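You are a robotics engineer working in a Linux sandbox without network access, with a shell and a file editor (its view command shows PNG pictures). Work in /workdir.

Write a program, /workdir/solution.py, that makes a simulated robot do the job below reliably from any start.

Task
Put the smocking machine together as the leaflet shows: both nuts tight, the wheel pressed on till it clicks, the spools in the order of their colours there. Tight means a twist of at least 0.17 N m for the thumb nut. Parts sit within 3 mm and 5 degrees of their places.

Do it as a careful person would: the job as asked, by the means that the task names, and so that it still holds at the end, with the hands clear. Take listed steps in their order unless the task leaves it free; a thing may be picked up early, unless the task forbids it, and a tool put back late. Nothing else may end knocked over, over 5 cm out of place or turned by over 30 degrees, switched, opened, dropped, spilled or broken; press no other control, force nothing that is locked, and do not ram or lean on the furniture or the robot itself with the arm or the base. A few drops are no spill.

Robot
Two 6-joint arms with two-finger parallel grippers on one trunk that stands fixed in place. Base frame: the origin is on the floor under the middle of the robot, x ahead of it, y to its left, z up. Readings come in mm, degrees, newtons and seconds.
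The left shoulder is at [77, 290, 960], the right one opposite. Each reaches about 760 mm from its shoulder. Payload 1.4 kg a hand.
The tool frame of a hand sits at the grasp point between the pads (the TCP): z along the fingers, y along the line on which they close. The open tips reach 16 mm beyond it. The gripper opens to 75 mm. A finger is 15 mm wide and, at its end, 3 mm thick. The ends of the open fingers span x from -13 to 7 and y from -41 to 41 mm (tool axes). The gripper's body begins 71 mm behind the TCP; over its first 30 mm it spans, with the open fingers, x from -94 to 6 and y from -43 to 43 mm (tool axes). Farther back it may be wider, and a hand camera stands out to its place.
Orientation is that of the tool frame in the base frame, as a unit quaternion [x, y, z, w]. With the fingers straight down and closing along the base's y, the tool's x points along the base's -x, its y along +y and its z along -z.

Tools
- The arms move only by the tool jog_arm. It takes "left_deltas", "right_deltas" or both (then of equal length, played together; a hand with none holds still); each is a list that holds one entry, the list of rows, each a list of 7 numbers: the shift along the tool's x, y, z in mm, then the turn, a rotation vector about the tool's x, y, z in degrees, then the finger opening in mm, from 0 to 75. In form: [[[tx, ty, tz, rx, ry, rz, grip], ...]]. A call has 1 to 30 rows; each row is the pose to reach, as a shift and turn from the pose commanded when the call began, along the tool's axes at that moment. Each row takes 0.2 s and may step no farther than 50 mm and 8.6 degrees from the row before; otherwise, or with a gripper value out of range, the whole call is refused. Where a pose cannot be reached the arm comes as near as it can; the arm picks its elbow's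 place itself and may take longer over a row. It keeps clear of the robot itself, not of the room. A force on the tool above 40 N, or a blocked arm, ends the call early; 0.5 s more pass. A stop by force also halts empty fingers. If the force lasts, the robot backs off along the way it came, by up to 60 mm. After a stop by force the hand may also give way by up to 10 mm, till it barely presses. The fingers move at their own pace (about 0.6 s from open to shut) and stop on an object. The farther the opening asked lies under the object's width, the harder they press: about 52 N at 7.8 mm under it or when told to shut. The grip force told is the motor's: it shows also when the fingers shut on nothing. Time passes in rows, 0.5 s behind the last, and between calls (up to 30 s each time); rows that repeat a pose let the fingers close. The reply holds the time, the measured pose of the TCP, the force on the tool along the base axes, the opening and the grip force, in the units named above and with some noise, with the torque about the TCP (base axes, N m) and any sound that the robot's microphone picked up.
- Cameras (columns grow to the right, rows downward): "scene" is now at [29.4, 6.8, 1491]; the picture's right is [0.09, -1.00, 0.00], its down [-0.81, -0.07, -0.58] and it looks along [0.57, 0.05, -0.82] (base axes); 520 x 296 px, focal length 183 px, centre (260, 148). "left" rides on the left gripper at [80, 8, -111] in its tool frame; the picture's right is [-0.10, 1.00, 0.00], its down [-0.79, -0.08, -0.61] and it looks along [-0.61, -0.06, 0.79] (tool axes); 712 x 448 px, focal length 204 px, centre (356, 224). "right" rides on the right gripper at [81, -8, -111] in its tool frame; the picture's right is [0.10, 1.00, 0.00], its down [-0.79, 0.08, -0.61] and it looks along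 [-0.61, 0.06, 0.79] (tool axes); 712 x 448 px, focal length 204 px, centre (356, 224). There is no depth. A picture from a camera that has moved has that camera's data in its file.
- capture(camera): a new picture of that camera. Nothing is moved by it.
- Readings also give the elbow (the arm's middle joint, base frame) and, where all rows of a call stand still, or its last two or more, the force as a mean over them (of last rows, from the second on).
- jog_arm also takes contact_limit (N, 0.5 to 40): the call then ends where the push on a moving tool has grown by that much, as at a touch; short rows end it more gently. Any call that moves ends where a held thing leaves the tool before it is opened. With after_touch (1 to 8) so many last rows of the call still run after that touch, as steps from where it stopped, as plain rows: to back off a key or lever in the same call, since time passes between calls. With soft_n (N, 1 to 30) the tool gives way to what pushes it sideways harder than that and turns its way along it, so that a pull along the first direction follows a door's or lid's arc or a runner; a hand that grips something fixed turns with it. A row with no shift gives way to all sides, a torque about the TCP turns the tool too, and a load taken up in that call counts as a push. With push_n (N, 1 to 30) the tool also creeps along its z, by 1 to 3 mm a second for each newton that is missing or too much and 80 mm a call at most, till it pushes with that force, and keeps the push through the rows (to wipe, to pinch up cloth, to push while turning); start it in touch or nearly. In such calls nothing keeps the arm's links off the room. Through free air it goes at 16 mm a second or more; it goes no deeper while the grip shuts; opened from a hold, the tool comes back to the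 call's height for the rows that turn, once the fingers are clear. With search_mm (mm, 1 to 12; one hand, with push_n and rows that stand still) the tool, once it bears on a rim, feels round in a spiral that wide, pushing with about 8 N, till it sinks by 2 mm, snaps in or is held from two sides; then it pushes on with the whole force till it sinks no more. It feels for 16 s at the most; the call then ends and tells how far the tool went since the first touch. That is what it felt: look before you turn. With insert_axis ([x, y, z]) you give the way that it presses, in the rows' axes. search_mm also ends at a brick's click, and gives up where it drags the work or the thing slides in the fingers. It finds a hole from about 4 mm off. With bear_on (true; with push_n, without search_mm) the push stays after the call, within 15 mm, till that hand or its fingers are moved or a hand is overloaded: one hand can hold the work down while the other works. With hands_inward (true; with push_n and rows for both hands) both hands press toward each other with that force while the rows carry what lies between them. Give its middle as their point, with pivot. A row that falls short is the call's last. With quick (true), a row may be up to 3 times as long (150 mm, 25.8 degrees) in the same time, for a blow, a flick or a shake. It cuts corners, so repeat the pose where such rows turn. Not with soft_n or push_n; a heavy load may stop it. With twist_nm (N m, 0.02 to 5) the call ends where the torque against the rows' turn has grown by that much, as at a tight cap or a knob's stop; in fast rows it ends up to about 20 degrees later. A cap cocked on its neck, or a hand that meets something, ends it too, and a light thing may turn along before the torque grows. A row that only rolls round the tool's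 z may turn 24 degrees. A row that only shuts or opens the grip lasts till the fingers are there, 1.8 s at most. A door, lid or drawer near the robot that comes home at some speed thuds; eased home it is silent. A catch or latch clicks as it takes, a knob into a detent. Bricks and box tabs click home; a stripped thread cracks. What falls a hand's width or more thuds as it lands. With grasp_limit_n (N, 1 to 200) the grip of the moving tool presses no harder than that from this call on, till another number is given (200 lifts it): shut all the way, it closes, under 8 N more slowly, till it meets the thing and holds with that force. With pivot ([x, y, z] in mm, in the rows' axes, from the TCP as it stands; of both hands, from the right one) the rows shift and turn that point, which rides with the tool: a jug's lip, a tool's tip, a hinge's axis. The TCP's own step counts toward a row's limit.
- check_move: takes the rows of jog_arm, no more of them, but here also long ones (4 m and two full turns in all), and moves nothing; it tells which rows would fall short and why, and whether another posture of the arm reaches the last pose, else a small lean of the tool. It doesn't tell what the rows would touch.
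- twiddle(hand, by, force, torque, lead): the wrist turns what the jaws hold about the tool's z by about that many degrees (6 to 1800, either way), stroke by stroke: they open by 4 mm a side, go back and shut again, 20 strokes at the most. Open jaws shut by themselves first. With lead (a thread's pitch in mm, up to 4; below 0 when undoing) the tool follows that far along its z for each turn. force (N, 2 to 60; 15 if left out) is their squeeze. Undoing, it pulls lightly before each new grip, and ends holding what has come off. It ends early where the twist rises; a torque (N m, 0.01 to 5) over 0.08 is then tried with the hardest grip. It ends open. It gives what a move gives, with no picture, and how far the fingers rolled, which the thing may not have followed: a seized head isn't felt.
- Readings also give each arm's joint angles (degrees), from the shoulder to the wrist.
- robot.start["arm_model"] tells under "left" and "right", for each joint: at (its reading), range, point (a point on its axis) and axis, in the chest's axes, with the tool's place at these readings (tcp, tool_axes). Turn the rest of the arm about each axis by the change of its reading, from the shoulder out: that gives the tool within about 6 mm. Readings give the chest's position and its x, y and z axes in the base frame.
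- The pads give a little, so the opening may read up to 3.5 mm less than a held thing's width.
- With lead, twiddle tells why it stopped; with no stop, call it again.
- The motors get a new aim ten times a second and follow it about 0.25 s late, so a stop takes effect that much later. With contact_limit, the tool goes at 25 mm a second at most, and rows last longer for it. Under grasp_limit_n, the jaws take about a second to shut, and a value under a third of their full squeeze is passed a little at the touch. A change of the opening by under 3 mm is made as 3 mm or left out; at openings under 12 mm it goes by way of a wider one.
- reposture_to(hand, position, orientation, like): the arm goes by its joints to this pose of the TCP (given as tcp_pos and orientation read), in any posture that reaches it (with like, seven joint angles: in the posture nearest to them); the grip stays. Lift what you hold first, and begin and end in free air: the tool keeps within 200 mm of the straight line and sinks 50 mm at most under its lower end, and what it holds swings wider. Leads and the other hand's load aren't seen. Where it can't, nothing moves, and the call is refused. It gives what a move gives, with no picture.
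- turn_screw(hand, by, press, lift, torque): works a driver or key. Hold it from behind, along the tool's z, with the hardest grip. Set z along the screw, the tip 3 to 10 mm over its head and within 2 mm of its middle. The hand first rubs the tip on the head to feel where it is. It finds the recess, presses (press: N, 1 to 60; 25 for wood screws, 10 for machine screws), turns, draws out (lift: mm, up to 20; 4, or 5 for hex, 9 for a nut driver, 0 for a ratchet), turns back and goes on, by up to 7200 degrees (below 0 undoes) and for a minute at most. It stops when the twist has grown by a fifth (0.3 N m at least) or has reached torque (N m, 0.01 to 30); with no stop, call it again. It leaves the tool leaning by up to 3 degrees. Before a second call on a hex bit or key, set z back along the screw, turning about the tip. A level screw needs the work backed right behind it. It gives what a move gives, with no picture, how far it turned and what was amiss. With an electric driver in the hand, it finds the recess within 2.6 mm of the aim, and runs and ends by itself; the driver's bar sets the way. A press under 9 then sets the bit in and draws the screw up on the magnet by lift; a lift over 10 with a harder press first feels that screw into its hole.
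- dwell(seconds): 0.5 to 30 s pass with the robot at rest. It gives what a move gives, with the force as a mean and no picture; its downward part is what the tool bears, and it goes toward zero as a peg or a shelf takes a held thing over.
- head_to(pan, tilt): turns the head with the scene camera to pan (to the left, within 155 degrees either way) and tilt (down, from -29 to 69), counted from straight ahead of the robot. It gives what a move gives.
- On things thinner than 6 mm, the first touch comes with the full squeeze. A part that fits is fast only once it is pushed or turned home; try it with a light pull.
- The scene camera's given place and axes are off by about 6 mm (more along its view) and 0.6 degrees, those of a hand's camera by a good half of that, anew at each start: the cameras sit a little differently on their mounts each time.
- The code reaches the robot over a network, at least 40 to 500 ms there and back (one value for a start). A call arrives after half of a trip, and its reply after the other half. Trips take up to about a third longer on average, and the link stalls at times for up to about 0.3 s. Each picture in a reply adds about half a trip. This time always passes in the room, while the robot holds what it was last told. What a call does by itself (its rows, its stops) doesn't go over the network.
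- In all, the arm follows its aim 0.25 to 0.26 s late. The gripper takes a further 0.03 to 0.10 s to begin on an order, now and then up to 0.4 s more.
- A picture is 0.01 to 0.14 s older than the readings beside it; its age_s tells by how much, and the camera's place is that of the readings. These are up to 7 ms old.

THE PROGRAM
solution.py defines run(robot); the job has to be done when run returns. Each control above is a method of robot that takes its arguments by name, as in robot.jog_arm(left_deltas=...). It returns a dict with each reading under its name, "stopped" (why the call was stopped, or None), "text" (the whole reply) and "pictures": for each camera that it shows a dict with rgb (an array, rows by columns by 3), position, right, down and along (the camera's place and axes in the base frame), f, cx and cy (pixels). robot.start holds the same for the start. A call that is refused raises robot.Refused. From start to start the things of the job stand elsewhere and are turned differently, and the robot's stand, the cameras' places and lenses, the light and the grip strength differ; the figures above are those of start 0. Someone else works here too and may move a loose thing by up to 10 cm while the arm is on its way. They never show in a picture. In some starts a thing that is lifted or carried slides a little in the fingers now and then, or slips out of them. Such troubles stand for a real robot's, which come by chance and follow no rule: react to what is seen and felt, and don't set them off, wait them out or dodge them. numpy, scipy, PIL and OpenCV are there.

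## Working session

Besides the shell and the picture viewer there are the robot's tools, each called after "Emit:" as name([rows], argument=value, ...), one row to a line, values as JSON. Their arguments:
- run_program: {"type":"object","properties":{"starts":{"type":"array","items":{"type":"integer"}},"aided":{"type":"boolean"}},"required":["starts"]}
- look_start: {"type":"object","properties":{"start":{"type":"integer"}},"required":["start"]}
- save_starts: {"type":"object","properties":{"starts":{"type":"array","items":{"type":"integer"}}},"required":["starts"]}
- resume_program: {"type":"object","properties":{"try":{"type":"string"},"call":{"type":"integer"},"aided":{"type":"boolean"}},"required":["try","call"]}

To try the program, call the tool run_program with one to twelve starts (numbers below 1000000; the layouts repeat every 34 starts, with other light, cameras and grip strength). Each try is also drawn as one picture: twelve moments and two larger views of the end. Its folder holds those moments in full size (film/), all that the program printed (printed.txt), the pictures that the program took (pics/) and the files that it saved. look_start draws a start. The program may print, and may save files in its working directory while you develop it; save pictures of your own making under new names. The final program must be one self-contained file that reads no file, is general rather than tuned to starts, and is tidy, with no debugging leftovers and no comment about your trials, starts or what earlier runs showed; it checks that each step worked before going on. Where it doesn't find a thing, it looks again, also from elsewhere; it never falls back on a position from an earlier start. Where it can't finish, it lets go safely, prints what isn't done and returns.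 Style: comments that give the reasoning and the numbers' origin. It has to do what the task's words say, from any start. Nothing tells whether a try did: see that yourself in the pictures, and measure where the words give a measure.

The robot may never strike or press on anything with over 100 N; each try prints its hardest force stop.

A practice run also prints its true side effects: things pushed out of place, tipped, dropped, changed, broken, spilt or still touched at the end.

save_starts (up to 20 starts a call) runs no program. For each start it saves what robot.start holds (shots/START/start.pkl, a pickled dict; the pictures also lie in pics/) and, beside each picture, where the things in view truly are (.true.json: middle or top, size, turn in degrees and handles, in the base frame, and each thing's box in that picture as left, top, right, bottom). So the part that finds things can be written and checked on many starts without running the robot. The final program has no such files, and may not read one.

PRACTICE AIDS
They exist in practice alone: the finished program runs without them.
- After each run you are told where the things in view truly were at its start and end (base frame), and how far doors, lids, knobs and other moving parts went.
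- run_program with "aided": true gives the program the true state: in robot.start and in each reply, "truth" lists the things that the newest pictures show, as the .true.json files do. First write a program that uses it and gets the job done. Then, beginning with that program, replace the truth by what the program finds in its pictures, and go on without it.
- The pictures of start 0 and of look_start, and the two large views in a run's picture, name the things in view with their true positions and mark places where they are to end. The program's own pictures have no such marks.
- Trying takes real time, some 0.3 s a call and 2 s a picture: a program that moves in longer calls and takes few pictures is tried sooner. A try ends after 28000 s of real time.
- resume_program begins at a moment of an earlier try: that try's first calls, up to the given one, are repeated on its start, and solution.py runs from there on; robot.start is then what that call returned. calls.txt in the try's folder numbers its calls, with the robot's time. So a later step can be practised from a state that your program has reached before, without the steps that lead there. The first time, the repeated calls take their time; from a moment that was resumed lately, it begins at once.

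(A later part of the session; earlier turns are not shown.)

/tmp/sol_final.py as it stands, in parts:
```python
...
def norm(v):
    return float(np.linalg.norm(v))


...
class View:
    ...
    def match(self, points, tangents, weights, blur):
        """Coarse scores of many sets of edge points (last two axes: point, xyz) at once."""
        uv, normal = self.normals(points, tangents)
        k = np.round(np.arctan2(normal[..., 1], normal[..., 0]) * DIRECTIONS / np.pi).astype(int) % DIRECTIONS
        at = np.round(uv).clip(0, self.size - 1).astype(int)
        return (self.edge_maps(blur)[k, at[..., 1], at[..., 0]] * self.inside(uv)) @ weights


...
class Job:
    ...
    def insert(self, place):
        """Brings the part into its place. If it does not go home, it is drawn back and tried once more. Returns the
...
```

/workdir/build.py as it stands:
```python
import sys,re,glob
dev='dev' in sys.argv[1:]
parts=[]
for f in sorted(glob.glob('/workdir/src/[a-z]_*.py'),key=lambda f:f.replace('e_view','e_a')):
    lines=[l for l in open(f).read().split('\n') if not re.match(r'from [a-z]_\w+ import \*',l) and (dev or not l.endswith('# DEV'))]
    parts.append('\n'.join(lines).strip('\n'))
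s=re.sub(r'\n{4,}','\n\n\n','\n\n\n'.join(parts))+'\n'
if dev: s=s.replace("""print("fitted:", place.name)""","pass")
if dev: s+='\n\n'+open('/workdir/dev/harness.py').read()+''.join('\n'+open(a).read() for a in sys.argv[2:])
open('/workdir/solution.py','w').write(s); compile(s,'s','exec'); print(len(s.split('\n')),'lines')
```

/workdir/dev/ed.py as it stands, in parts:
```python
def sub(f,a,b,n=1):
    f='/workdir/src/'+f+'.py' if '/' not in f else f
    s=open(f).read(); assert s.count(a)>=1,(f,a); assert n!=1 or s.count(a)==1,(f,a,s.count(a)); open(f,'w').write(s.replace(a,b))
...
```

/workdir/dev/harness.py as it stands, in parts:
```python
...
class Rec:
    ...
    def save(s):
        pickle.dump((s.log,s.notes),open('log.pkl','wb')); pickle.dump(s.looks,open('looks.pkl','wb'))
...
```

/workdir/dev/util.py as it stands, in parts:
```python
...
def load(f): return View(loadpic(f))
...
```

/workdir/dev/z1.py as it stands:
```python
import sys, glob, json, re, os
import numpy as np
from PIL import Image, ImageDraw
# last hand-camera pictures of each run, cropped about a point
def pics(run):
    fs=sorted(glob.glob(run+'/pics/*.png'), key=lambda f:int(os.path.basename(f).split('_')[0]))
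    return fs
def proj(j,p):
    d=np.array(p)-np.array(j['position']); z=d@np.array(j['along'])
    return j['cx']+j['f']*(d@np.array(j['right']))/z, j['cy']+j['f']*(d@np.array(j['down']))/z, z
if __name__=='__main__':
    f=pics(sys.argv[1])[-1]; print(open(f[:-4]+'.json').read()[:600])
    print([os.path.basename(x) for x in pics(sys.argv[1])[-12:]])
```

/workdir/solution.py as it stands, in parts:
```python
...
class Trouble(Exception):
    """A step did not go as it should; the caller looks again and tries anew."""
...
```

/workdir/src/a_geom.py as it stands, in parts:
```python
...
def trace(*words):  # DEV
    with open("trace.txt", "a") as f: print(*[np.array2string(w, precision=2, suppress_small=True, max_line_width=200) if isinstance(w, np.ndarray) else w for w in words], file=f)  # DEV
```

View /tmp/ends.png

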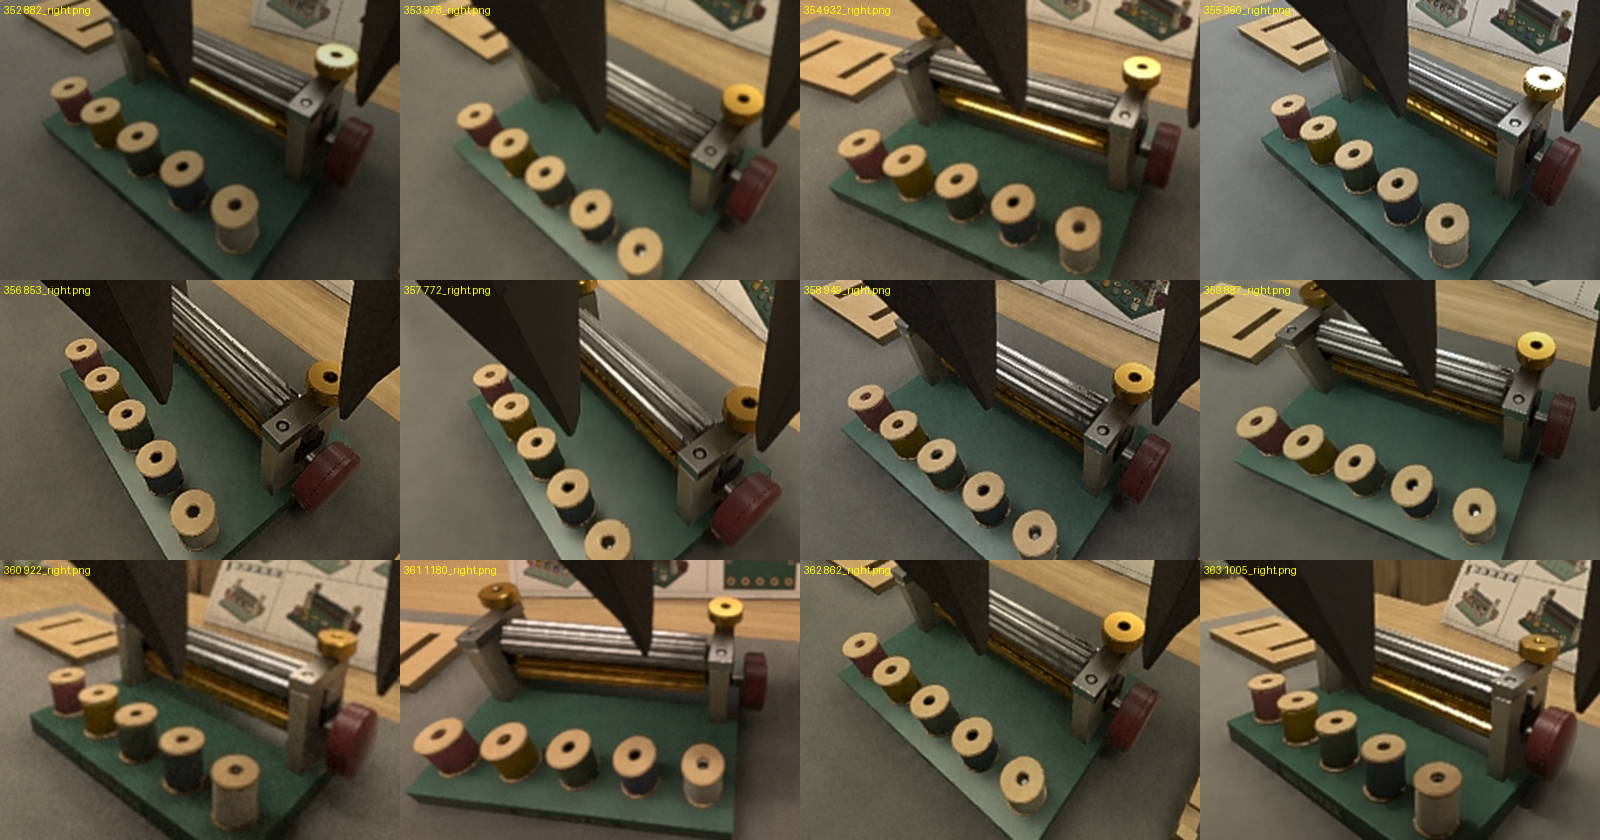

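```bash
cd /workdir; sed -n 1,76p src/l_nut.py; awk '{print}' runs/039_start355/calls.txt | sed -n 380,520p | awk '{printf "%s:%s:%s ", $1,$2,substr($4,1,3)}'; echo; cat runs/039_start355/printed.txt | head -30
```

```text
from k_seat import *
# ----------------------------------------------------------------------------
# Screwing a nut down. The robot's own twiddle turns about the tool's z as it is read, which is degrees off and
# can't be stood upright at far places; so the strokes are made here, about the stud's true axis
# ----------------------------------------------------------------------------

STROKE, NUT_OPENING = 140, 36.0  # degrees that one call's rows can turn, and 6 mm of room on each side of the nut
TIGHT = 0.23  # N m: a third more than the task's 0.17, for the torque is only reckoned from the motors


class Strokes:
    """An arm, the fingers' tilt, their tips' height over the nut's middle, and the azimuths (clockwise) of a stroke."""

    def __init__(self, arm, tilt, rise, centres, relief):
        self.arm, self.tilt, self.rise, self.cost = arm, tilt, rise, np.inf
        azimuths = np.arange(180, -181, -5)
        tools = np.array([self.tools(centre, azimuths) for centre in centres])
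        q = arm.joints(np.concatenate([tools, shifted(tools[:1], Z * 20)]))
        left = spare(q).min(0)
        for opening in (24, NUT_OPENING + 2):
            left[left > 4] *= HAND_CLOUD.clearance(relief, tools[-1, left > 4], opening) >= 0
        for first, count in itertools.product(range(len(azimuths)), range(7, STROKE // 5 + 2)):
            some = slice(first, first + count)
            if len(left[some]) == count and left[some].min() > 4:
                strain = 0.7 * cramp(left[some].min()) + (max(70 - q[0, some, 2].min(), 0) / 30) ** 2
                cost = 3 * STROKE / (5 * count - 5) + ((tilt - 15) / 25) ** 2 + rise / 2 + strain
                if cost < self.cost:
                    self.cost, self.start, self.end = cost, azimuths[first], azimuths[some][-1]

    def tools(self, centre, azimuths):
        """The more the fingers are tilted, the farther their tips reach past the stud, or the nut would squirt out."""
        tips = [centre + rot(Z, azimuth) @ (max(self.tilt - 15, 0) / 8, 0, self.rise) for azimuth in azimuths]
        return np.array([pointing(tip, azimuth, self.tilt) @ pose(-TIP_MIDDLE) for tip, azimuth in zip(tips, azimuths)])

    def turn(self, centre, start, end, opening, **options):
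        """One call: the fingers shut or open, then the hand swings round the stud, easing in and out."""
        count = min(int(abs(end - start) / 5.4) + 2, 27)
        t = np.arange(1, count + 1) / count
        aims = self.arm.commands(self.arm.joints(self.tools(centre, start + (end - start) * t * t * (3 - 2 * t))))[0]
        self.arm.send([self.arm.aim] + aims + aims[-1:] * 2, opening, **options)

    def make(self, centre, angle, **options):
        """Turns the nut by that angle, bearing on it with 2 N, and comes back open. Returns how sure it is that the
        nut has stood fast: 1 where the twist has reached its limit, 0.5 where the fingers have slipped off, else 0."""
        arm, fast = self.arm, 0
        arm.load = -2.0
        try:
            self.turn(centre, self.start, self.start - angle, 0.0, **options)
        except Trouble as stop:
            trace("  stop", stop, arm.moment)  # DEV
            fast = 1 if "torque" in str(stop) else 0.5 if "left the tool" in str(stop) else 0
            if not fast:
                raise
        finally:
            arm.load = 0.0
        middle = self.start - angle / 2
        width, azimuth = arm.width, middle + wrap(heading(arm.tool()[:3, 1]) - 90 - middle)
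        trace("  stroke", options, fast, "%.2f" % arm.moment[2], width, "%.0f" % azimuth, arm.force)  # DEV
        if "twist_nm" in options:
            arm.send(arm.ease())
        self.turn(centre, azimuth, self.start, NUT_OPENING)
        if fast != 0.5 and not 19.5 < width < 26.5:
            raise Trouble("the fingers did not get hold of the nut on its stud")
        return fast


def plan_strokes(arms, place):
    world = arms[0].world
    centres, relief = [place.thing.T[:3, 3], apply(world.base[1], place.T[:3, 3])], world.relief(but=place.thing)
    best = min((Strokes(arm, tilt, rise, centres, relief) for arm in arms for tilt in range(5, 61, 5) for rise in (-1.0, 0.5)),
               key=lambda strokes: strokes.cost)
    if not np.isfinite(best.cost):
        raise Trouble("no hand has room to turn the %s" % place.name)
    trace("strokes", best.arm.name, best.tilt, best.rise, best.start, best.end, best.cost)  # DEV
    return best

380:779.2:jog 381:779.2:cap 382:781.6:jog 383:781.9:cap 384:789.8:jog 385:796.0:jog 386:796.1:cap 387:804.0:jog 388:810.2:jog 389:810.2:cap 390:812.9:jog 391:819.7:jog 392:825.8:jog 393:825.9:cap 394:828.4:jog 395:830.0:jog 396:831.5:jog 397:838.3:jog 398:844.5:jog 399:844.5:cap 400:847.1:jog 401:848.5:jog 402:855.4:jog 403:861.6:jog 404:861.7:cap 405:869.7:jog 406:875.9:jog 407:876.0:cap 408:883.9:jog 409:889.9:jog 410:890.0:cap 411:892.5:jog 412:899.4:jog 413:905.7:jog 414:905.7:cap 415:913.6:jog 416:919.8:jog 417:919.9:cap 418:928.0:jog 419:934.0:jog 420:934.0:cap 421:942.0:jog 422:948.1:jog 423:948.2:cap 424:950.8:jog 425:957.9:jog 426:964.6:jog 427:964.7:cap 428:972.5:jog 429:978.5:jog 430:978.6:cap 431:986.7:jog 432:992.9:jog 433:992.9:cap 434:1000.7:jog 435:1006.9:jog 436:1006.9:cap 437:1015.0:jog 438:1021.1:jog 439:1021.2:cap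 440:1027.5:jog 441:1028.5:jog 442:1032.6:jog 443:1032.7:cap 444:1037.9:jog 445:1038.8:jog 446:1043.0:jog 447:1043.0:cap 448:1048.9:jog 449:1049.9:jog 450:1054.0:jog 451:1054.1:cap 452:1060.3:jog 453:1061.3:jog 454:1065.4:jog 455:1065.5:cap 456:1068.2:jog 457:1069.2:jog 458:1071.1:jog 459:1071.2:cap 460:1074.6:jog 461:1076.9:jog 462:1078.8:jog 463:1079.7:jog 464:1081.5:jog 465:1083.4:jog 466:1089.5:jog 467:1094.2:jog 468:1094.2:cap 469:1096.8:jog 470:1096.8:cap 471:1102.1:jog 472:1106.5:jog 473:1106.6:cap 474:1109.5:jog 475:1109.5:cap 476:1123.5:jog 477:1127.4:jog 478:1127.5:cap 479:1129.4:jog 480:1131.0:jog 481:1131.0:cap 482:1133.1:jog 483:1134.7:jog 484:1136.8:jog 485:1138.1:jog 486:1139.5:jog 487:1139.5:cap 488:1141.0:jog 489:1142.8:jog 490:1142.9:cap 491:1148.9:jog 492:1154.3:jog 493:1154.3:cap 494:1156.7:jog 495:1158.1:jog 496:1160.7:jog 497:1160.8:cap 498:1179.0:jog 499:1184.6:jog 500:1189.8:jog 501:1189.8:cap 502:1191.9:jog 503:1192.0:cap 504:1194.3:jog 505:1195.8:jog 506:1197.4:jog 507:1199.2:jog 508:1200.9:jog 509:1202.7:jog 510:1202.7:cap 511:1204.3:jog 512:1206.1:jog 513:1206.2:cap 514:1212.0:jog 515:1216.9:jog 516:1221.9:jog 517:1222.0:cap 518:1225.1:jog 519:1226.5:jog 520:1229.5:jog 
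fitted: right cheek
fitted: left cheek
fitted: drive roller
right bearing block: the fingers did not get hold of the bearing block
fitted: right bearing block
fitted: left bearing block
fitted: top roller
fitted: right top strap
fitted: left top strap
fitted: right thumb nut
fitted: left thumb nut
fitted: hand wheel
fitted: spool 1 from the left
fitted: spool 2 from the left
fitted: spool 3 from the left
fitted: spool 4 from the left
fitted: spool 5 from the left
the machine is put together
```

```bash
cd /workdir; cat > dev/z3.py <<'E'
import sys, glob, json, os
import numpy as np
from PIL import Image, ImageDraw
sys.path.insert(0,'dev')
from z1 import pics, proj
org={355:(510,-50),359:(460,-150),361:(560,-150)}
W=Image.new('RGB',(1500,900))
for row,(s,(bx,by)) in enumerate(org.items()):
    p=np.array((bx+25,by-90,803.)); c=[]
    fs=pics(f'runs/039_start{s}')
    for k,f in enumerate(fs):
        if 'scene' in f or k<0.6*len(fs): continue
        j=json.load(open(f[:-4]+'.json')); u,v,z=proj(j,p)
        d=np.array(j['position'])-p
        if z>50 and 30<u<680 and 30<v<420: c.append((-d[1]/np.linalg.norm(d)/np.linalg.norm(d),f,u,v,z,j['f']))
    c.sort(reverse=True)
    for i,(sc,f,u,v,z,fo) in enumerate(c[:15:3]):
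        r=45*fo/z
        im=Image.open(f).convert('RGB').crop((int(u-r),int(v-r),int(u+r),int(v+r))).resize((300,300),Image.LANCZOS).rotate(180)
        ImageDraw.Draw(im).text((4,4),f'{s} {os.path.basename(f)}',fill=(255,255,0)); W.paste(im,(i*300,row*300))
W.save('/tmp/blocks.png')
E
python dev/z3.py
```

```text
(no output)
```

View /tmp/blocks.png

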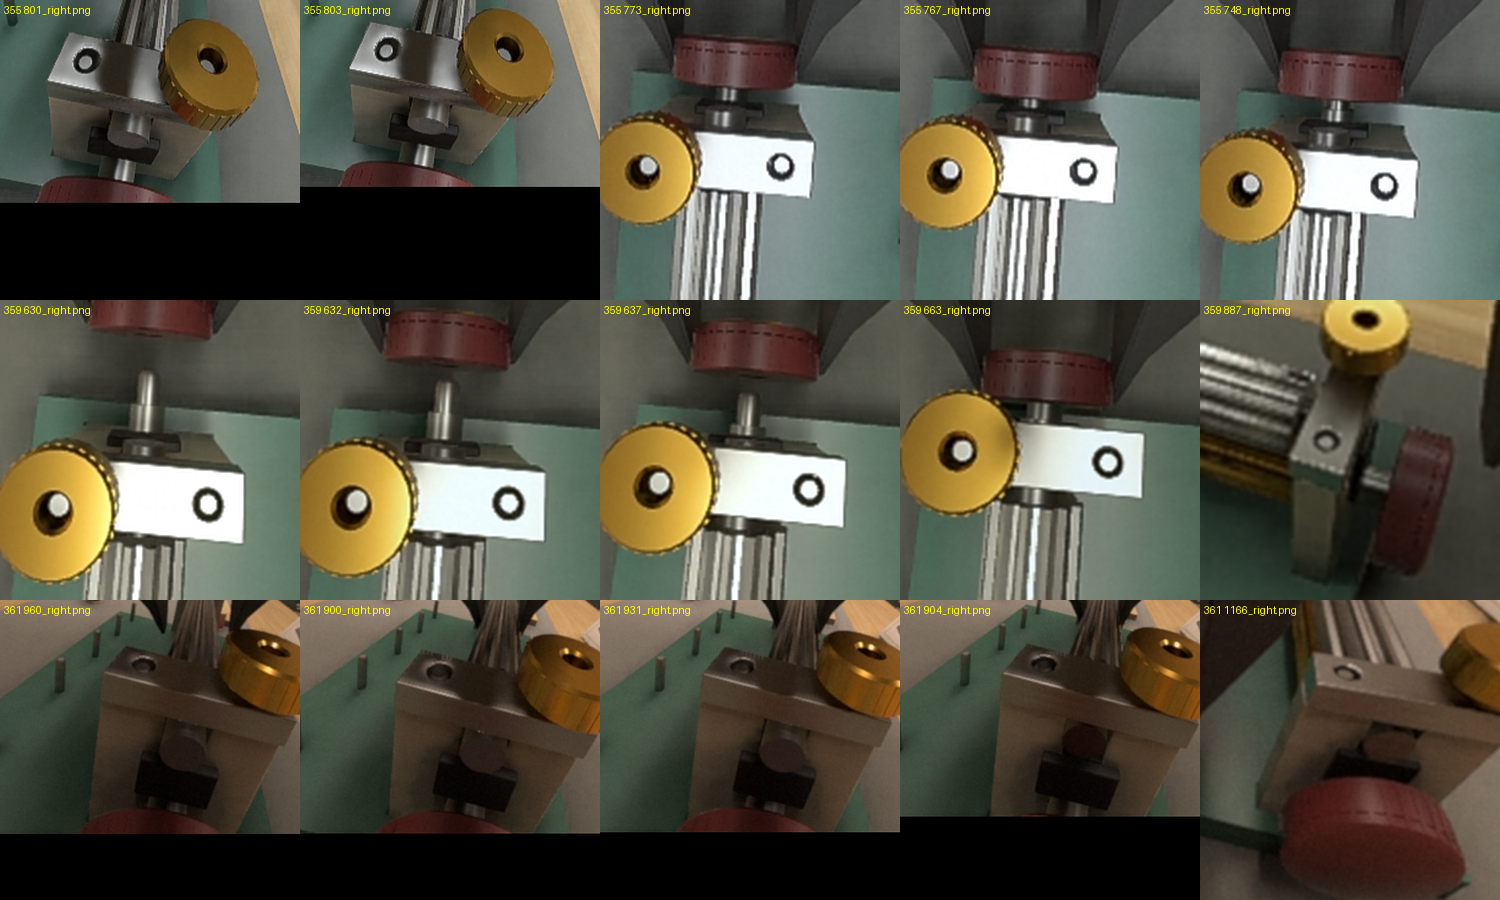

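```bash
cd /workdir; cat > dev/z4.py <<'E'
import sys,glob
for run in sorted(glob.glob(f'runs/{sys.argv[1]}_start*')):
    c=[(int(l.split()[0]),float(l.split()[1]),l.split()[3]) for l in open(run+'/calls.txt') if l[0].isdigit()]
    d=[(c[i][0],c[i][1]-c[i-1][1],c[i][2]) for i in range(1,len(c))]
    # light strokes: two long jogs before a capture
    light=[i for i in range(len(d)-2) if d[i][2]==d[i+1][2]=='jog_arm' and d[i+2][2]=='capture' and 4.5<d[i][1]<12 and 3.8<d[i+1][1]<8]
    groups=[]
    for i in light:
        if groups and i-groups[-1][-1]<=8: groups[-1].append(i)
        else: groups.append([i])
    print(run)
    for g in groups:
        if len(g)<6: continue
        i=g[-1]+3
        print('  light',len(g),'then',' '.join('|' if x[2]=='capture' else '%.1f'%x[1] for x in d[i:i+48]))
E
python dev/z4.py 039; grep -h "stroke {'grasp_limit_n': 200" -B1 runs/03[0-6]_start*/trace.txt 2>/dev/null | grep -c "stop"; ls runs | tail -60 | tr '\n' ' '
```

```text
runs/039_start352
  light 15 then 6.7 1.4 4.8 | 3.2 4.8 1.4 4.7 | 6.6 1.5 4.8 | 6.4 1.4 4.4 | 3.5 1.4 2.6 2.4 6.8 5.3 | 3.0 | 6.3 5.0 | 3.5 | 8.0 | 2.8 2.1 | 3.1 1.9 2.2 2.1 | 2.4 2.2 | 5.8 4.8 | 3.1
  light 19 then 6.5 1.5 5.4 | 6.6 1.3 4.7 | 5.9 1.5 5.3 | 6.1 1.5 4.7 | 4.3 1.6 2.8 | 3.9 2.4 1.4 2.4 2.4 6.3 | 3.2 | 6.5 4.9 | 3.5 | 9.5 5.0 | 2.4 | 3.9 | 2.3 2.8 | 6.9 | 3.4 |
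runs/039_start353
  light 14 then 2.7 4.6 1.0 5.1 | 5.8 1.0 4.7 | 7.7 1.0 4.2 | 4.0 1.1 2.8 | 2.9 1.1 2.0 2.0 6.6 4.7 | 2.7 | 5.8 4.3 | 2.9 | 7.6 6.5 | 2.1 | 2.4 | 1.8 1.9 | 6.2 | 2.7 | 5.5 | 2.8
  light 18 then 2.6 5.5 1.0 4.6 | 2.8 1.7 3.9 1.1 3.5 | 2.8 1.1 2.3 2.0 5.2 | 3.2 | 6.0 4.3 | 2.8 | 8.8 4.4 | 1.9 1.6 | 3.3 | 1.7 2.4 | 5.7 | 2.8 1.6 | 5.3 | 2.5 | 5.1 | 2.1 |
runs/039_start354
  light 16 then 7.2 1.0 4.6 | 6.6 1.0 4.6 | 6.8 1.0 4.6 | 2.9 5.3 1.0 4.6 | 2.7 1.4 4.7 0.9 5.1 | 2.8 1.7 1.0 2.2 2.0 6.3 4.6 | 3.2 | 5.8 4.3 | 2.9 | 8.4 5.1 | 2.1 | 2.5 1.6 1.4 | 1.8
  light 20 then 5.3 1.0 4.6 | 6.1 1.0 4.6 | 6.5 0.9 5.0 | 2.8 1.0 2.2 2.0 4.5 | 3.2 | 6.0 4.3 | 2.8 | 8.7 4.1 | 1.9 | 3.4 1.4 1.4 1.4 1.3 | 1.8 2.2 | 5.5 | 2.5 | 5.1 | 2.0 | 6.2
runs/039_start355
  light 16 then 6.3 1.0 4.1 | 5.2 0.9 4.2 | 5.9 1.0 4.1 | 6.2 1.0 4.1 | 2.7 1.0 1.9 | 3.4 2.3 1.9 0.9 1.8 1.9 6.1 4.7 | 2.6 | 5.3 4.4 | 2.9 | 14.0 3.9 | 1.9 1.6 | 2.1 1.6 2.1 1.3 1.4 |
  light 21 then 6.2 1.0 4.1 | 5.4 0.9 4.2 | 5.7 1.0 4.1 | 5.3 1.0 4.2 | 4.2 1.0 2.3 | 2.9 1.9 1.8 1.8 1.9 2.7 0.9 2.2 2.0 4.5 | 2.8 | 5.4 4.4 | 2.9 | 8.6 4.3 | 1.8 | 3.2 1.5 1.4 1.4 1.3
runs/039_start356
  light 13 then 6.6 1.1 4.2 | 6.9 1.0 4.2 | 7.2 1.0 4.3 | 5.7 1.1 4.2 | 8.1 1.0 4.0 | 3.2 1.0 2.0 | 3.2 1.0 2.0 2.0 4.9 4.4 4.5 | 2.7 | 5.4 4.9 | 2.5 | 7.6 | 2.5 | 2.6 1.7 1.4 | 1.8
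  light 14 then 2.4 1.6 1.4 1.4 4.3 1.0 4.0 | 2.5 1.4 1.6 5.8 1.0 5.1 | 5.8 1.0 5.0 | 6.6 1.1 4.6 | 6.8 1.0 4.5 | 2.8 1.0 2.3 2.0 5.7 | 3.1 | 5.6 4.8 | 2.8 | 8.8 4.8 | 1.9 | 3.3 1.6 |
runs/039_start357
  light 13 then 6.6 1.2 4.1 | 7.0 1.1 4.4 | 2.7 1.5 6.7 1.2 5.1 | 2.7 5.9 1.2 5.1 | 5.4 1.1 4.1 | 3.7 1.1 3.0 2.1 4.9 4.1 4.0 | 3.2 | 5.1 5.2 | 2.8 | 8.0 4.3 | 2.2 | 2.3 1.9 1.6 | 1.9
  light 16 then 8.3 1.1 4.8 | 3.8 1.2 2.3 | 3.1 1.1 1.9 2.2 6.1 | 3.3 | 5.5 5.2 | 2.7 | 8.2 4.9 | 2.1 1.7 | 3.5 1.9 1.8 1.5 1.5 1.6 | 1.8 2.3 | 5.8 | 2.6 | 5.4 | 2.5 | 6.6 | 2.3
runs/039_start358
  light 6 then 2.2 | 2.6 | 2.0 2.0 | 7.1 5.7 5.8 | 2.5 | 5.7 | 2.9 | 2.5 | 2.0 2.4 | 6.3 5.1 | 3.3 | 6.4 4.0 | 2.8 | 7.0 4.8 | 2.1 | 3.2 1.8 1.6 1.6 1.6 | 1.9 2.4 | 6.6 5.8
  light 14 then 6.6 1.3 4.3 | 2.7 5.5 1.2 4.4 | 2.6 6.4 1.2 4.3 | 2.7 2.9 1.1 2.6 | 3.0 3.2 1.1 2.4 2.1 6.6 5.1 | 3.3 | 6.5 4.1 | 2.9 | 8.5 4.8 | 2.2 | 3.0 1.8 1.8 | 1.9 2.0 | 7.3 6.6
  light 16 then 2.9 5.2 1.2 4.3 | 7.3 1.2 4.2 | 6.8 1.2 4.4 | 2.8 5.2 1.2 4.2 | 6.8 1.2 4.4 | 2.8 1.5 2.8 1.2 2.8 | 3.2 2.4 2.9 1.1 2.6 2.2 7.0 5.0 | 3.4 | 6.6 4.1 | 3.0 | 9.0 4.7 | 2.1
runs/039_start359
  light 14 then 7.5 1.0 4.2 | 6.8 1.0 4.2 | 7.3 1.1 4.2 | 3.4 1.0 2.4 | 3.1 1.8 1.7 1.0 2.6 2.1 6.1 5.4 | 2.5 | 6.3 3.6 | 2.7 | 8.0 4.0 | 2.5 1.6 1.6 | 2.8 1.4 1.6 1.6 1.8 1.8 1.9 | 2.4
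  light 13 then 6.1 1.0 4.2 | 6.5 1.0 4.2 | 6.5 1.0 4.1 | 6.1 1.0 4.2 | 6.6 1.0 4.2 | 7.0 1.0 4.0 | 3.1 1.0 2.9 | 2.8 1.0 2.3 2.0 6.8 5.3 | 2.5 | 6.5 3.5 | 2.5 | 8.7 4.0 | 1.9 | 3.5
runs/039_start360
  light 22 then 3.2 1.9 4.4 1.3 4.5 | 5.4 1.2 3.6 | 3.4 2.1 2.0 2.1 2.0 1.2 2.0 2.3 6.8 4.7 | 3.5 | 5.9 5.2 | 3.5 | 8.7 5.1 4.7 | 3.3 1.9 | 3.3 1.7 1.9 1.6 1.7 | 2.2 2.1 | 5.4 4.4 | 5.2
  light 21 then 5.7 1.3 4.6 | 5.8 1.2 4.5 | 5.0 1.3 4.1 | 3.5 2.3 2.1 1.2 2.3 2.2 5.1 | 3.5 | 6.0 5.1 | 3.7 | 9.8 4.9 | 2.2 1.9 | 3.8 1.9 | 2.1 2.5 | 5.7 | 2.8 | 5.6 | 2.5 | 6.8
runs/039_start361
  light 21 then 3.6 1.2 2.5 | 3.5 2.4 1.3 2.5 2.1 5.7 5.5 | 2.7 | 6.8 3.8 | 2.9 | 20.0 | 2.0 | 3.0 1.7 1.8 | 1.7 1.9 | 6.8 5.9 6.1 5.9 | 3.0 2.0 3.2 | 3.3 4.5 | 2.5 1.7 | 2.9 1.7 1.5
  light 24 then 2.9 4.4 1.1 4.3 | 5.5 1.1 4.7 | 5.6 1.1 3.4 | 3.5 2.0 1.1 2.3 2.1 6.1 5.6 | 2.8 | 6.9 3.8 | 3.0 | 11.1 | 2.0 | 3.7 1.5 1.5 1.6 1.5 | 2.3 2.3 | 6.1 | 2.9 | 5.7 | 2.1
runs/039_start362
  light 6 then 3.0 1.5 1.6 1.5 1.8 1.7 7.6 6.9 | 8.9 6.9 | 8.9 6.8 | 8.8 7.0 | 2.6 1.5 1.8 7.5 7.0 | 8.8 7.0 | 9.2 6.9 | 8.5 6.9 | 7.2 1.2 4.1 | 6.5 1.1 4.6 | 6.7 1.2 4.3 | 2.6 1.5 1.8
  light 8 then 7.2 1.2 4.1 | 6.5 1.1 4.6 | 6.7 1.2 4.3 | 2.6 1.5 1.8 1.5 5.5 1.2 4.3 | 2.9 1.1 2.0 | 3.1 1.1 2.0 2.1 4.6 4.1 4.4 | 3.1 | 5.5 5.0 | 2.9 | 7.9 5.9 | 2.2 1.7 1.8 | 2.5 1.8
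  light 14 then 6.1 1.2 5.1 | 6.9 1.2 4.3 | 6.3 1.1 5.2 | 4.1 1.1 3.2 | 3.0 1.2 2.8 2.1 6.0 | 3.3 | 5.9 5.0 | 3.1 | 9.2 4.6 | 2.1 | 3.6 1.8 1.7 1.8 1.7 | 1.9 2.3 | 6.0 | 3.5 | 5.3
runs/039_start363
  light 23 then 4.6 1.1 3.7 | 3.2 2.1 2.1 2.7 1.0 2.5 2.1 6.5 4.5 | 3.3 | 5.9 5.0 | 3.2 | 7.6 | 2.2 | 2.5 1.7 1.7 1.7 1.7 1.7 1.7 1.7 1.6 1.9 | 1.9 1.9 | 6.4 5.3 | 3.1 1.9 1.9 | 5.8 |
  light 20 then 3.0 1.6 1.7 1.7 5.5 1.1 4.3 | 6.0 1.1 4.3 | 6.4 1.0 4.3 | 5.9 1.1 4.3 | 5.8 1.1 4.3 | 5.0 1.1 3.1 | 2.9 1.9 2.1 1.9 2.1 1.1 2.1 2.1 5.2 | 3.3 | 5.8 5.0 | 3.3 | 9.1 4.7 |
164
034_start257 034_start261 034_start263 034_start264 034_start268 035_start277 035_start279 035_start281 035_start283 035_start286 035_start288 035_start292 035_start294 035_start296 035_start297 035_start300 035_start301 036_start306 036_start307 036_start308 036_start309 036_start310 036_start312 036_start314 036_start316 036_start323 036_start328 036_start337 036_start339 037_start340 037_start341 037_start342 037_start343 037_start344 037_start345 037_start346 037_start347 037_start348 037_start349 037_start350 037_start351 038_start328 038_start344 038_start345 038_start346 038_start347 038_start348 038_start351 039_start352 039_start353 039_start354 039_start355 039_start356 039_start357 039_start358 039_start359 039_start360 039_start361 039_start362 039_start363 
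```

```bash
cd /workdir; cat src/o_job.py
```

```text
from n_search import *
# ----------------------------------------------------------------------------
# The job
# ----------------------------------------------------------------------------

ATTEMPTS = 12  # for each place


class Job:
    def __init__(self, robot):
        self.robot, self.arms, self.places = robot, [Arm(robot, "left"), Arm(robot, "right")], places()
        self.world = self.drawn = None
        self.stuck = 0  # how many times running the hands could not be freed

    def prepare(self):
        """Finds the board, the leaflet and all parts. Those that lie oddly get a closer look."""
        for arm in self.arms:
            arm.park()
        world = self.world = find_world(self.robot)
        views = []
        for arm in self.arms:
            arm.site, arm.world = world.site, world
        for arm, spots in zip(self.arms, SURVEY):
            calibrate(use(arm, self.arms))
            views += visit(arm, self.arms, [np.r_[spot, MAT] for spot in spots])
        place_lost(views, world)
        self.drawn = read_leaflet(self.arms, views)
        for thing in world.loose():
            thing.lost = thing.leaning or not thing.kind.upright(thing.T)
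        if world.lost():
            search(self.arms, views)

    def spool_order(self):
        """The spools as they belong on the pins, from the left."""
        spools = [thing for thing in self.world.things if thing.kind is SPOOL]
        for spool in spools:
            spool.lost |= spool.colour is None
        if any(spool.colour is None for spool in spools):
            raise Trouble("a spool is missing")
        return [spools[k] for k in match_colours(self.drawn, [spool.colour for spool in spools])]

    def part_for(self, place):
        things = [thing for thing in self.world.loose() if thing.kind is place.kind]
        if place.kind is SPOOL:
            right = self.spool_order()[PIN_Y.index(place.T[1, 3])]
            things = [thing for thing in things if thing is right] or ([] if right.lost else things)
        if not things:
            raise Trouble("the part for the %s is missing" % place.name)
        return min(things, key=lambda thing: norm(thing.T[:3, 3] - place.T[:3, 3]))

    def pick_up(self, thing, move):
        trace("=====", thing.kind.name, thing.T[:3, 3], move.arm.name, "%.1f" % move.cost, "to", move.left[:3, 3], "call", self.robot.n)  # DEV
        take(use(move.arm, self.arms), thing, move)
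        lift(move.arm)
        check_hold(move.arm)

    def to_come(self, before=None):
        """The parts as they will stand in the machine: all of them, or those that go in before that kind."""
        places = itertools.takewhile(lambda place: place.kind is not before, self.places)
        return [(place.kind.shape, place.pose(self.world)) for place in places]

    def make_room(self):
        """Moves parts off the base, and away from where the growing machine would keep the hands from them."""
        world = self.world
        for thing in world.loose():
            if world.level(thing.T[None, :3, 3])[0] == BASE and not thing.leaning:
                self.clear_away([thing])
            elif not self.places[0].thing and thing.kind.weight < 0.3 and norm(thing.T[:2, 3]) < 230:
                reliefs = [Relief([world.base] + bodies, world.ground) for bodies in ([], self.to_come(thing.kind))]
                now, later = (Station(thing.kind, thing.T).rate(self.arms, relief).check(relief).costs.min() for relief in reliefs)
                if later > now + 5:
                    self.clear_away([thing])

    def clear_away(self, things):
        """Carries the first of these parts that a hand can get at to a free spot."""
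        for thing in things:
            start = pick_station(thing, self.arms, self.world.relief(but=thing))
            if np.isfinite(start.costs).any():
                move = move_aside(start, self.arms, Relief(self.to_come(), self.world.relief()))
                self.pick_up(thing, move)
                put_down(move.arm, move.left)
                return

    def nearest(self, points, but=None):
        """The loose parts within a hand's width of these points, the nearest first."""
        distance = {t: min(norm((t.T[:3, 3] - p)[:2]) for p in points) for t in self.world.loose() if t is not but}
        return sorted((t for t in distance if distance[t] < 90), key=distance.get)

    def bring(self, place):
        """Picks up the right part with a grasp that suits the place, by way of stops on the mat if need be."""
        self.make_room()
        world, thing = self.world, self.part_for(place)
        for _ in range(4):
            goal = place.station(world)
            try:
                move = next_move(thing, goal, self.arms, world.relief(but=thing))
            except Trouble:
                self.clear_away(self.nearest([thing.T[:3, 3], goal.T[:3, 3]], but=thing))
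                raise
            seating = Seating(move.arm, place, inv(world.base[1]) @ move.left)
            self.pick_up(thing, move)
            if move.end is goal:
                return seating
            put_down(move.arm, move.left)
        raise Trouble("the %s gets no nearer to its place" % thing.kind.name)

    def insert(self, place):
        """Brings the part into its place. If it does not go home, it is drawn back and tried once more. Returns the
        arm, which still holds it."""
        seating = self.bring(place)
        arm, thing = seating.arm, seating.arm.thing
        for last in (False, True):
            try:
                seating.enter()
                thing.T, thing.fitted, place.thing = seating.target(place.short), True, thing
                if place.kind is WHEEL:
                    press_wheel(arm, self.arms[0])
                return arm
            except Trouble as trouble:
                trace("AGAIN", place.name, trouble, self.robot.n)  # DEV
                if arm.width < 3 or place.kind is WHEEL and clicked(*self.arms):
                    raise
                thing.fitted, place.thing = False, None
                seating.withdraw()
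                if last:
                    raise
                print("%s: %s" % (place.name, trouble))

    def retake(self, thing, arms):
        """Grips a fitted part where it stands. Returns the arm."""
        relief = self.world.relief(but=thing)
        station = Station(thing.kind, thing.T, Z * 10, shunned=thing.missed).rate(arms, relief).check(relief)
        move = Move(arms, station, station)
        if not np.isfinite(move.cost):
            raise Trouble("no hand can get at the %s in the machine" % thing.kind.name)
        trace("===== retake", thing.kind.name, thing.T[:3, 3], move.arm.name, "%.1f" % move.cost, "call", self.robot.n)  # DEV
        take(use(move.arm, self.arms), thing, move)
        return move.arm

    def fit_wheel(self, place):
        left, right = self.arms
        if place.thing is None:
            left.heard = right.heard = ""
            self.insert(place)
        elif not clicked(left, right):  # it has been left on its spigot
            press_wheel(self.retake(place.thing, [right]), left)
        place.thing.T = self.world.base[1] @ place.T
        if right.thing:
            centre_roller(right, place)
            release(right)

    def fit_part(self, place):
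        arm = self.insert(place)
        if place.kind in ROLLERS:
            centre_roller(arm, place)
        release(arm)
        views = [arm.look()]
        if sits(views, self.world, place.thing) is False:
            views += look_round(self.arms, place.T[:3, 3])
            if sits(views, self.world, place.thing) is False:
                find_hanging(views, self.world, place, place.thing)
        if place.thing is None:
            raise Trouble("the %s does not sit right" % place.name)

    def fill(self, place):
        if place.kind is WHEEL:
            self.fit_wheel(place)
        elif place.thing is None:
            self.fit_part(place)
        if place.kind is NUT:
            strokes = plan_strokes(self.arms, place)
            use(strokes.arm, self.arms)
            tighten(strokes, place)
        place.done = True
        if place.kind in (DRIVE_ROLLER, BLOCK, NUT, WHEEL):
            self.true_up()

    def astray(self, views):
        """The work drags rollers along their axes and tips cheeks in their slots. Yields the place of each part by
        which such a thing can be put right, and that part's pose. Under the top roller, the drive roller is got at
        by its wheel."""
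        under = [DRIVE_ROLLER] if any(place.kind is TOP_ROLLER and place.thing for place in self.places) else []
        for place in self.places:
            if place.done and place.kind in SLIDING and place.kind not in under:
                fit = fit_fitted(views, self.world, place.thing)
                if fit.share > 0.45 and abs(fit.T[1, 3] - place.thing.T[1, 3]) > 1.6:
                    yield place, shifted(place.thing.T, Y * (fit.T[1, 3] - place.thing.T[1, 3]))
        for place in self.places:
            if place.screwed_on():
                T = tipped(views, self.world, place.thing.T)
                if norm(T[:3, 3] - place.thing.T[:3, 3]) > 2.3:
                    yield place, T

    def true_up(self):
        """Looks at the machine and puts right what has gone astray, three times at the most for each part.
        Returns the last views."""
        while True:
            views = survey(self.arms, MACHINE)
            place, T = next(((place, T) for place, T in self.astray(views) if place.trims < 3), (None, None))
            if place is None:
                return views
            place.trims, thing = place.trims + 1, place.thing
            trace("TRIM", place.name, gap(T, thing.T), self.robot.n)  # DEV
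            home, thing.T = inv(self.world.base[1]) @ thing.T, T
            try:
                arm = self.retake(thing, self.arms)
                if place.kind is NUT:
                    upright = swing(thing.T[:3, 2], Z) @ thing.T[:3, :3]
                    push(arm, pose(apply(self.world.base[1], home[:3, 3]), upright), 0 * Z, 8.0)
                    arm.send(arm.ease())
                else:
                    centre_roller(arm, place)
            except Trouble as trouble:
                print("%s: %s" % (place.name, trouble))
            thing.T = self.world.base[1] @ home
            self.free_hands()

    def free_hands(self):
        """Each hand lets go where that is safe: a part in its place stays there, any other goes onto the mat."""
        self.stuck += 1
        for arm in self.arms:
            thing = arm.thing
            if thing:
                arm.send(arm.ease())
            if thing and arm.width < 3:
                thing.held, thing.lost, arm.thing, arm.load = False, not thing.fitted, None, 0.0
                if thing.lost:
                    thing.T = arm.tool() @ arm.grasp
            elif thing and thing.fitted:
                release(arm)
            elif thing and self.stuck > 2:
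                lower(arm)
            elif thing:
                lift(arm)
                start = Station(thing.kind, arm.tool() @ arm.grasp)
                start.costs = np.full((1, *start.tools.shape[:2]), np.inf)
                start.costs[0, 0, arm.hold] = 0
                put_down(arm, move_aside(start, [arm], self.world.relief()).left)
            elif arm.opening == 0 and arm.width > 3:
                arm.send(arm.ease())
                arm.set_fingers(min(arm.width + 11, FULL_OPENING))
        self.stuck = 0

    def inspect(self):
        """Looks at the machine, and opens those places anew whose parts can be put right without undoing others.
        Returns the views, and the places whose parts are seen amiss."""
        views = self.true_up()
        filled, amiss = [place for place in self.places if place.thing], []
        for place in filled:
            covered = place.kind is not filled[-1].kind
            if sits(views, self.world, place.thing, covered) is not False:
                continue
            close = look_round(self.arms, place.thing.T[:3, 3])
            views += close
            if sits(close, self.world, place.thing, covered) is False:
                amiss.append(place)
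                if not (covered or place.screwed_on() or place.kind is WHEEL and clicked(*self.arms)):
                    find_hanging(close, self.world, place, place.thing)
        return views, amiss

    def recover(self, place):
        """Takes stock after something went wrong. If a part stays missing, it may have been taken for another, so no
        loose part's place is trusted."""
        world = self.world
        self.free_hands()
        if place.failures % 3 == 0 and any(thing.kind is place.kind for thing in world.lost()):
            for thing in world.loose():
                thing.lost, thing.T = True, None
        views = self.inspect()[0]
        check_loose(views, world)
        if world.lost():
            search(self.arms, views)
        thing = next((t for t in world.lost() if t.kind is place.kind), None)
        if thing and not place.thing:  # it may have slipped from the fingers into its place
            find_hanging(look_round(self.arms, place.T[:3, 3]), world, place, thing)

    def assemble(self):
        troubled = False
        while not all(place.done for place in self.places):
            place = next(place for place in self.places if not place.done)
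            try:
                if self.drawn is None:
                    self.prepare()
                elif troubled:
                    self.recover(place)
                else:
                    self.fill(place)
                    print("fitted:", place.name)
                    trace("DONE", place.name, self.robot.n, self.robot.last["clock"])  # DEV
                troubled = False
            except Trouble as trouble:
                print("%s: %s" % (place.name, trouble))
                trace("TROUBLE", place.name, trouble, self.robot.n, self.robot.last["clock"])  # DEV
                place.failures, troubled = place.failures + 1, True
                if place.failures >= 5 and place.kind in (NUT, WHEEL, SPOOL): place.done = None; self.places = [p for p in self.places if p is not place]; print("SKIP"); continue  # DEV
                if place.failures >= 6: raise  # DEV
                if place.failures >= ATTEMPTS:
                    raise

    def check(self):
        """The last look at the whole machine. Returns what is amiss; places that can be put right are open again."""
        views, amiss = self.inspect()
        amiss += [place for place, _ in self.astray(views) if place.trims >= 3]
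        pins = [place for place in self.places if place.kind is SPOOL]
        colours = [place.thing and thread_colour(views, self.world, place.thing) for place in pins]
        if all(colour is not None for colour in colours):
            for place, colour in zip(pins, colours):
                place.thing.colour = colour
            for place, spool in zip(pins, self.spool_order()):
                if place.thing is not spool:
                    place.thing.fitted = False
                    place.thing, place.done = None, False
        return amiss

    def leave(self):
        """Lets go of whatever is held and takes both hands clear."""
        for step in [self.free_hands] * 4 + [arm.park for arm in self.arms] * 2:
            try:
                step()
            except Trouble as trouble:
                print("while leaving:", trouble)


def run(robot):
    robot = Rec(robot)  # DEV
    job, amiss = Job(robot), []
    robot.job = job  # DEV
    try:
        for _ in range(3):
            job.assemble()
            amiss = job.check()
            if all(place.done for place in job.places):
                break
    except (Trouble, robot.Refused) as trouble:
        print("giving up:", trouble)
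    except Exception: print("CRASH", traceback.format_exc()[-900:])  # DEV
    job.leave()
    undone = [place.name for place in job.places if place in amiss or not place.done]
    print("not done: " + ", ".join(undone) if undone else "the machine is put together")
    robot.judge(job)  # DEV
```

```bash
cd /workdir; python - <<'E'
import glob,re,collections
cnt=collections.Counter()
for f in sorted(glob.glob('runs/03[0-6]_start*/trace.txt')):
    seqs=[];cur=None
    for l in open(f):
        s=l.strip()
        if s.startswith('strokes '): cur=[];seqs.append(cur)
        m=re.match(r"stroke \{'grasp_limit_n': 200.*?\} (\S+) (\S+)",s)
        if m and cur is not None: cur.append((float(m[1]),float(m[2])))
    for q in seqs:
        if not q: continue
        fast=0
        for a,_ in q: fast=fast+a if a else 0
        tail=tuple(a for a,_ in q[-3:] if a)
        cnt[(fast>=2,tail)]+=1
        if fast<2 or 0.5 in tail: print(f,q)
print(cnt)
E
cat dev/ed.py
```

```text
Counter({(True, (1.0, 1.0)): 82})
def sub(f,a,b,n=1):
    f='/workdir/src/'+f+'.py' if '/' not in f else f
    s=open(f).read(); assert s.count(a)>=1,(f,a); assert n!=1 or s.count(a)==1,(f,a,s.count(a)); open(f,'w').write(s.replace(a,b))
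def cut(f,a,b,new):
    """replace from marker a up to (not incl.) marker b (None: end)"""
    f='/workdir/src/'+f+'.py'
    s=open(f).read(); assert s.count(a)==1,(f,a,s.count(a)); i=s.index(a); j=len(s) if b is None else s.index(b,i+1)
    open(f,'w').write(s[:i]+new+s[j:])
```

```bash
cd /workdir; export OMP_NUM_THREADS=1; python - <<'E'
import sys; sys.path.insert(0,'dev')
from ed import sub
sub('l_nut','''        raise Trouble("the %s does not come down on its seat" % place.name)
''','''        raise Trouble("the %s does not come down on its seat" % place.name)
    if fast < 2:
        raise Trouble("the twist on the %s has not reached its limit" % place.name)
''')
E
python build.py; diff solution.py old/solution_039.py; grep -nE "DEV|trace|open\(|pickle|truth" solution.py; python -m py_compile solution.py && echo compiled; python -m pyflakes solution.py 2>&1 | head; sed -n 1,45p solution.py
```

```text
2801 lines
2291,2292d2290
<     if fast < 2:
<         raise Trouble("the twist on the %s has not reached its limit" % place.name)
compiled
python3.13: No module named pyflakes
"""Puts the smocking machine together in the leaflet's order: cheeks, drive roller, bearing blocks, top roller, straps,
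thumb nuts, hand wheel, spools.

The arms' readings are off by centimetres at the fingertips, while the parts fit to about a millimetre. So everything
is measured by laying models of the kit over the edges in the hand cameras' pictures: the board tells where a camera is,
from which its arm learns its own errors, and each part is looked at before it is gripped, while it is held, and after
it has been let go. A step that does not work raises Trouble; then the hands are freed, the parts are looked for anew,
and the step is tried again.
"""
import itertools

import cv2
import numpy as np
from scipy.spatial import ConvexHull
from scipy.spatial.transform import Rotation

# ----------------------------------------------------------------------------
# Poses: 4 x 4 matrices, millimetres and degrees
# ----------------------------------------------------------------------------

X, Y, Z = np.eye(3)


def unit(v):
    v = np.asarray(v, float)
    return v / np.maximum(np.linalg.norm(v, axis=-1, keepdims=True), 1e-12)


def norm(v):
    return float(np.linalg.norm(v))


def wrap(angle, period=360.0):
    return (angle + period / 2) % period - period / 2


def rot(axis, degrees=1.0):
    """Rotation matrix of the rotation vector axis * degrees."""
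    return cv2.Rodrigues(np.radians(np.asarray(axis, float) * degrees))[0]


def rotvec(R):
    return Rotation.from_matrix(R[:3, :3]).as_rotvec(degrees=True)
```

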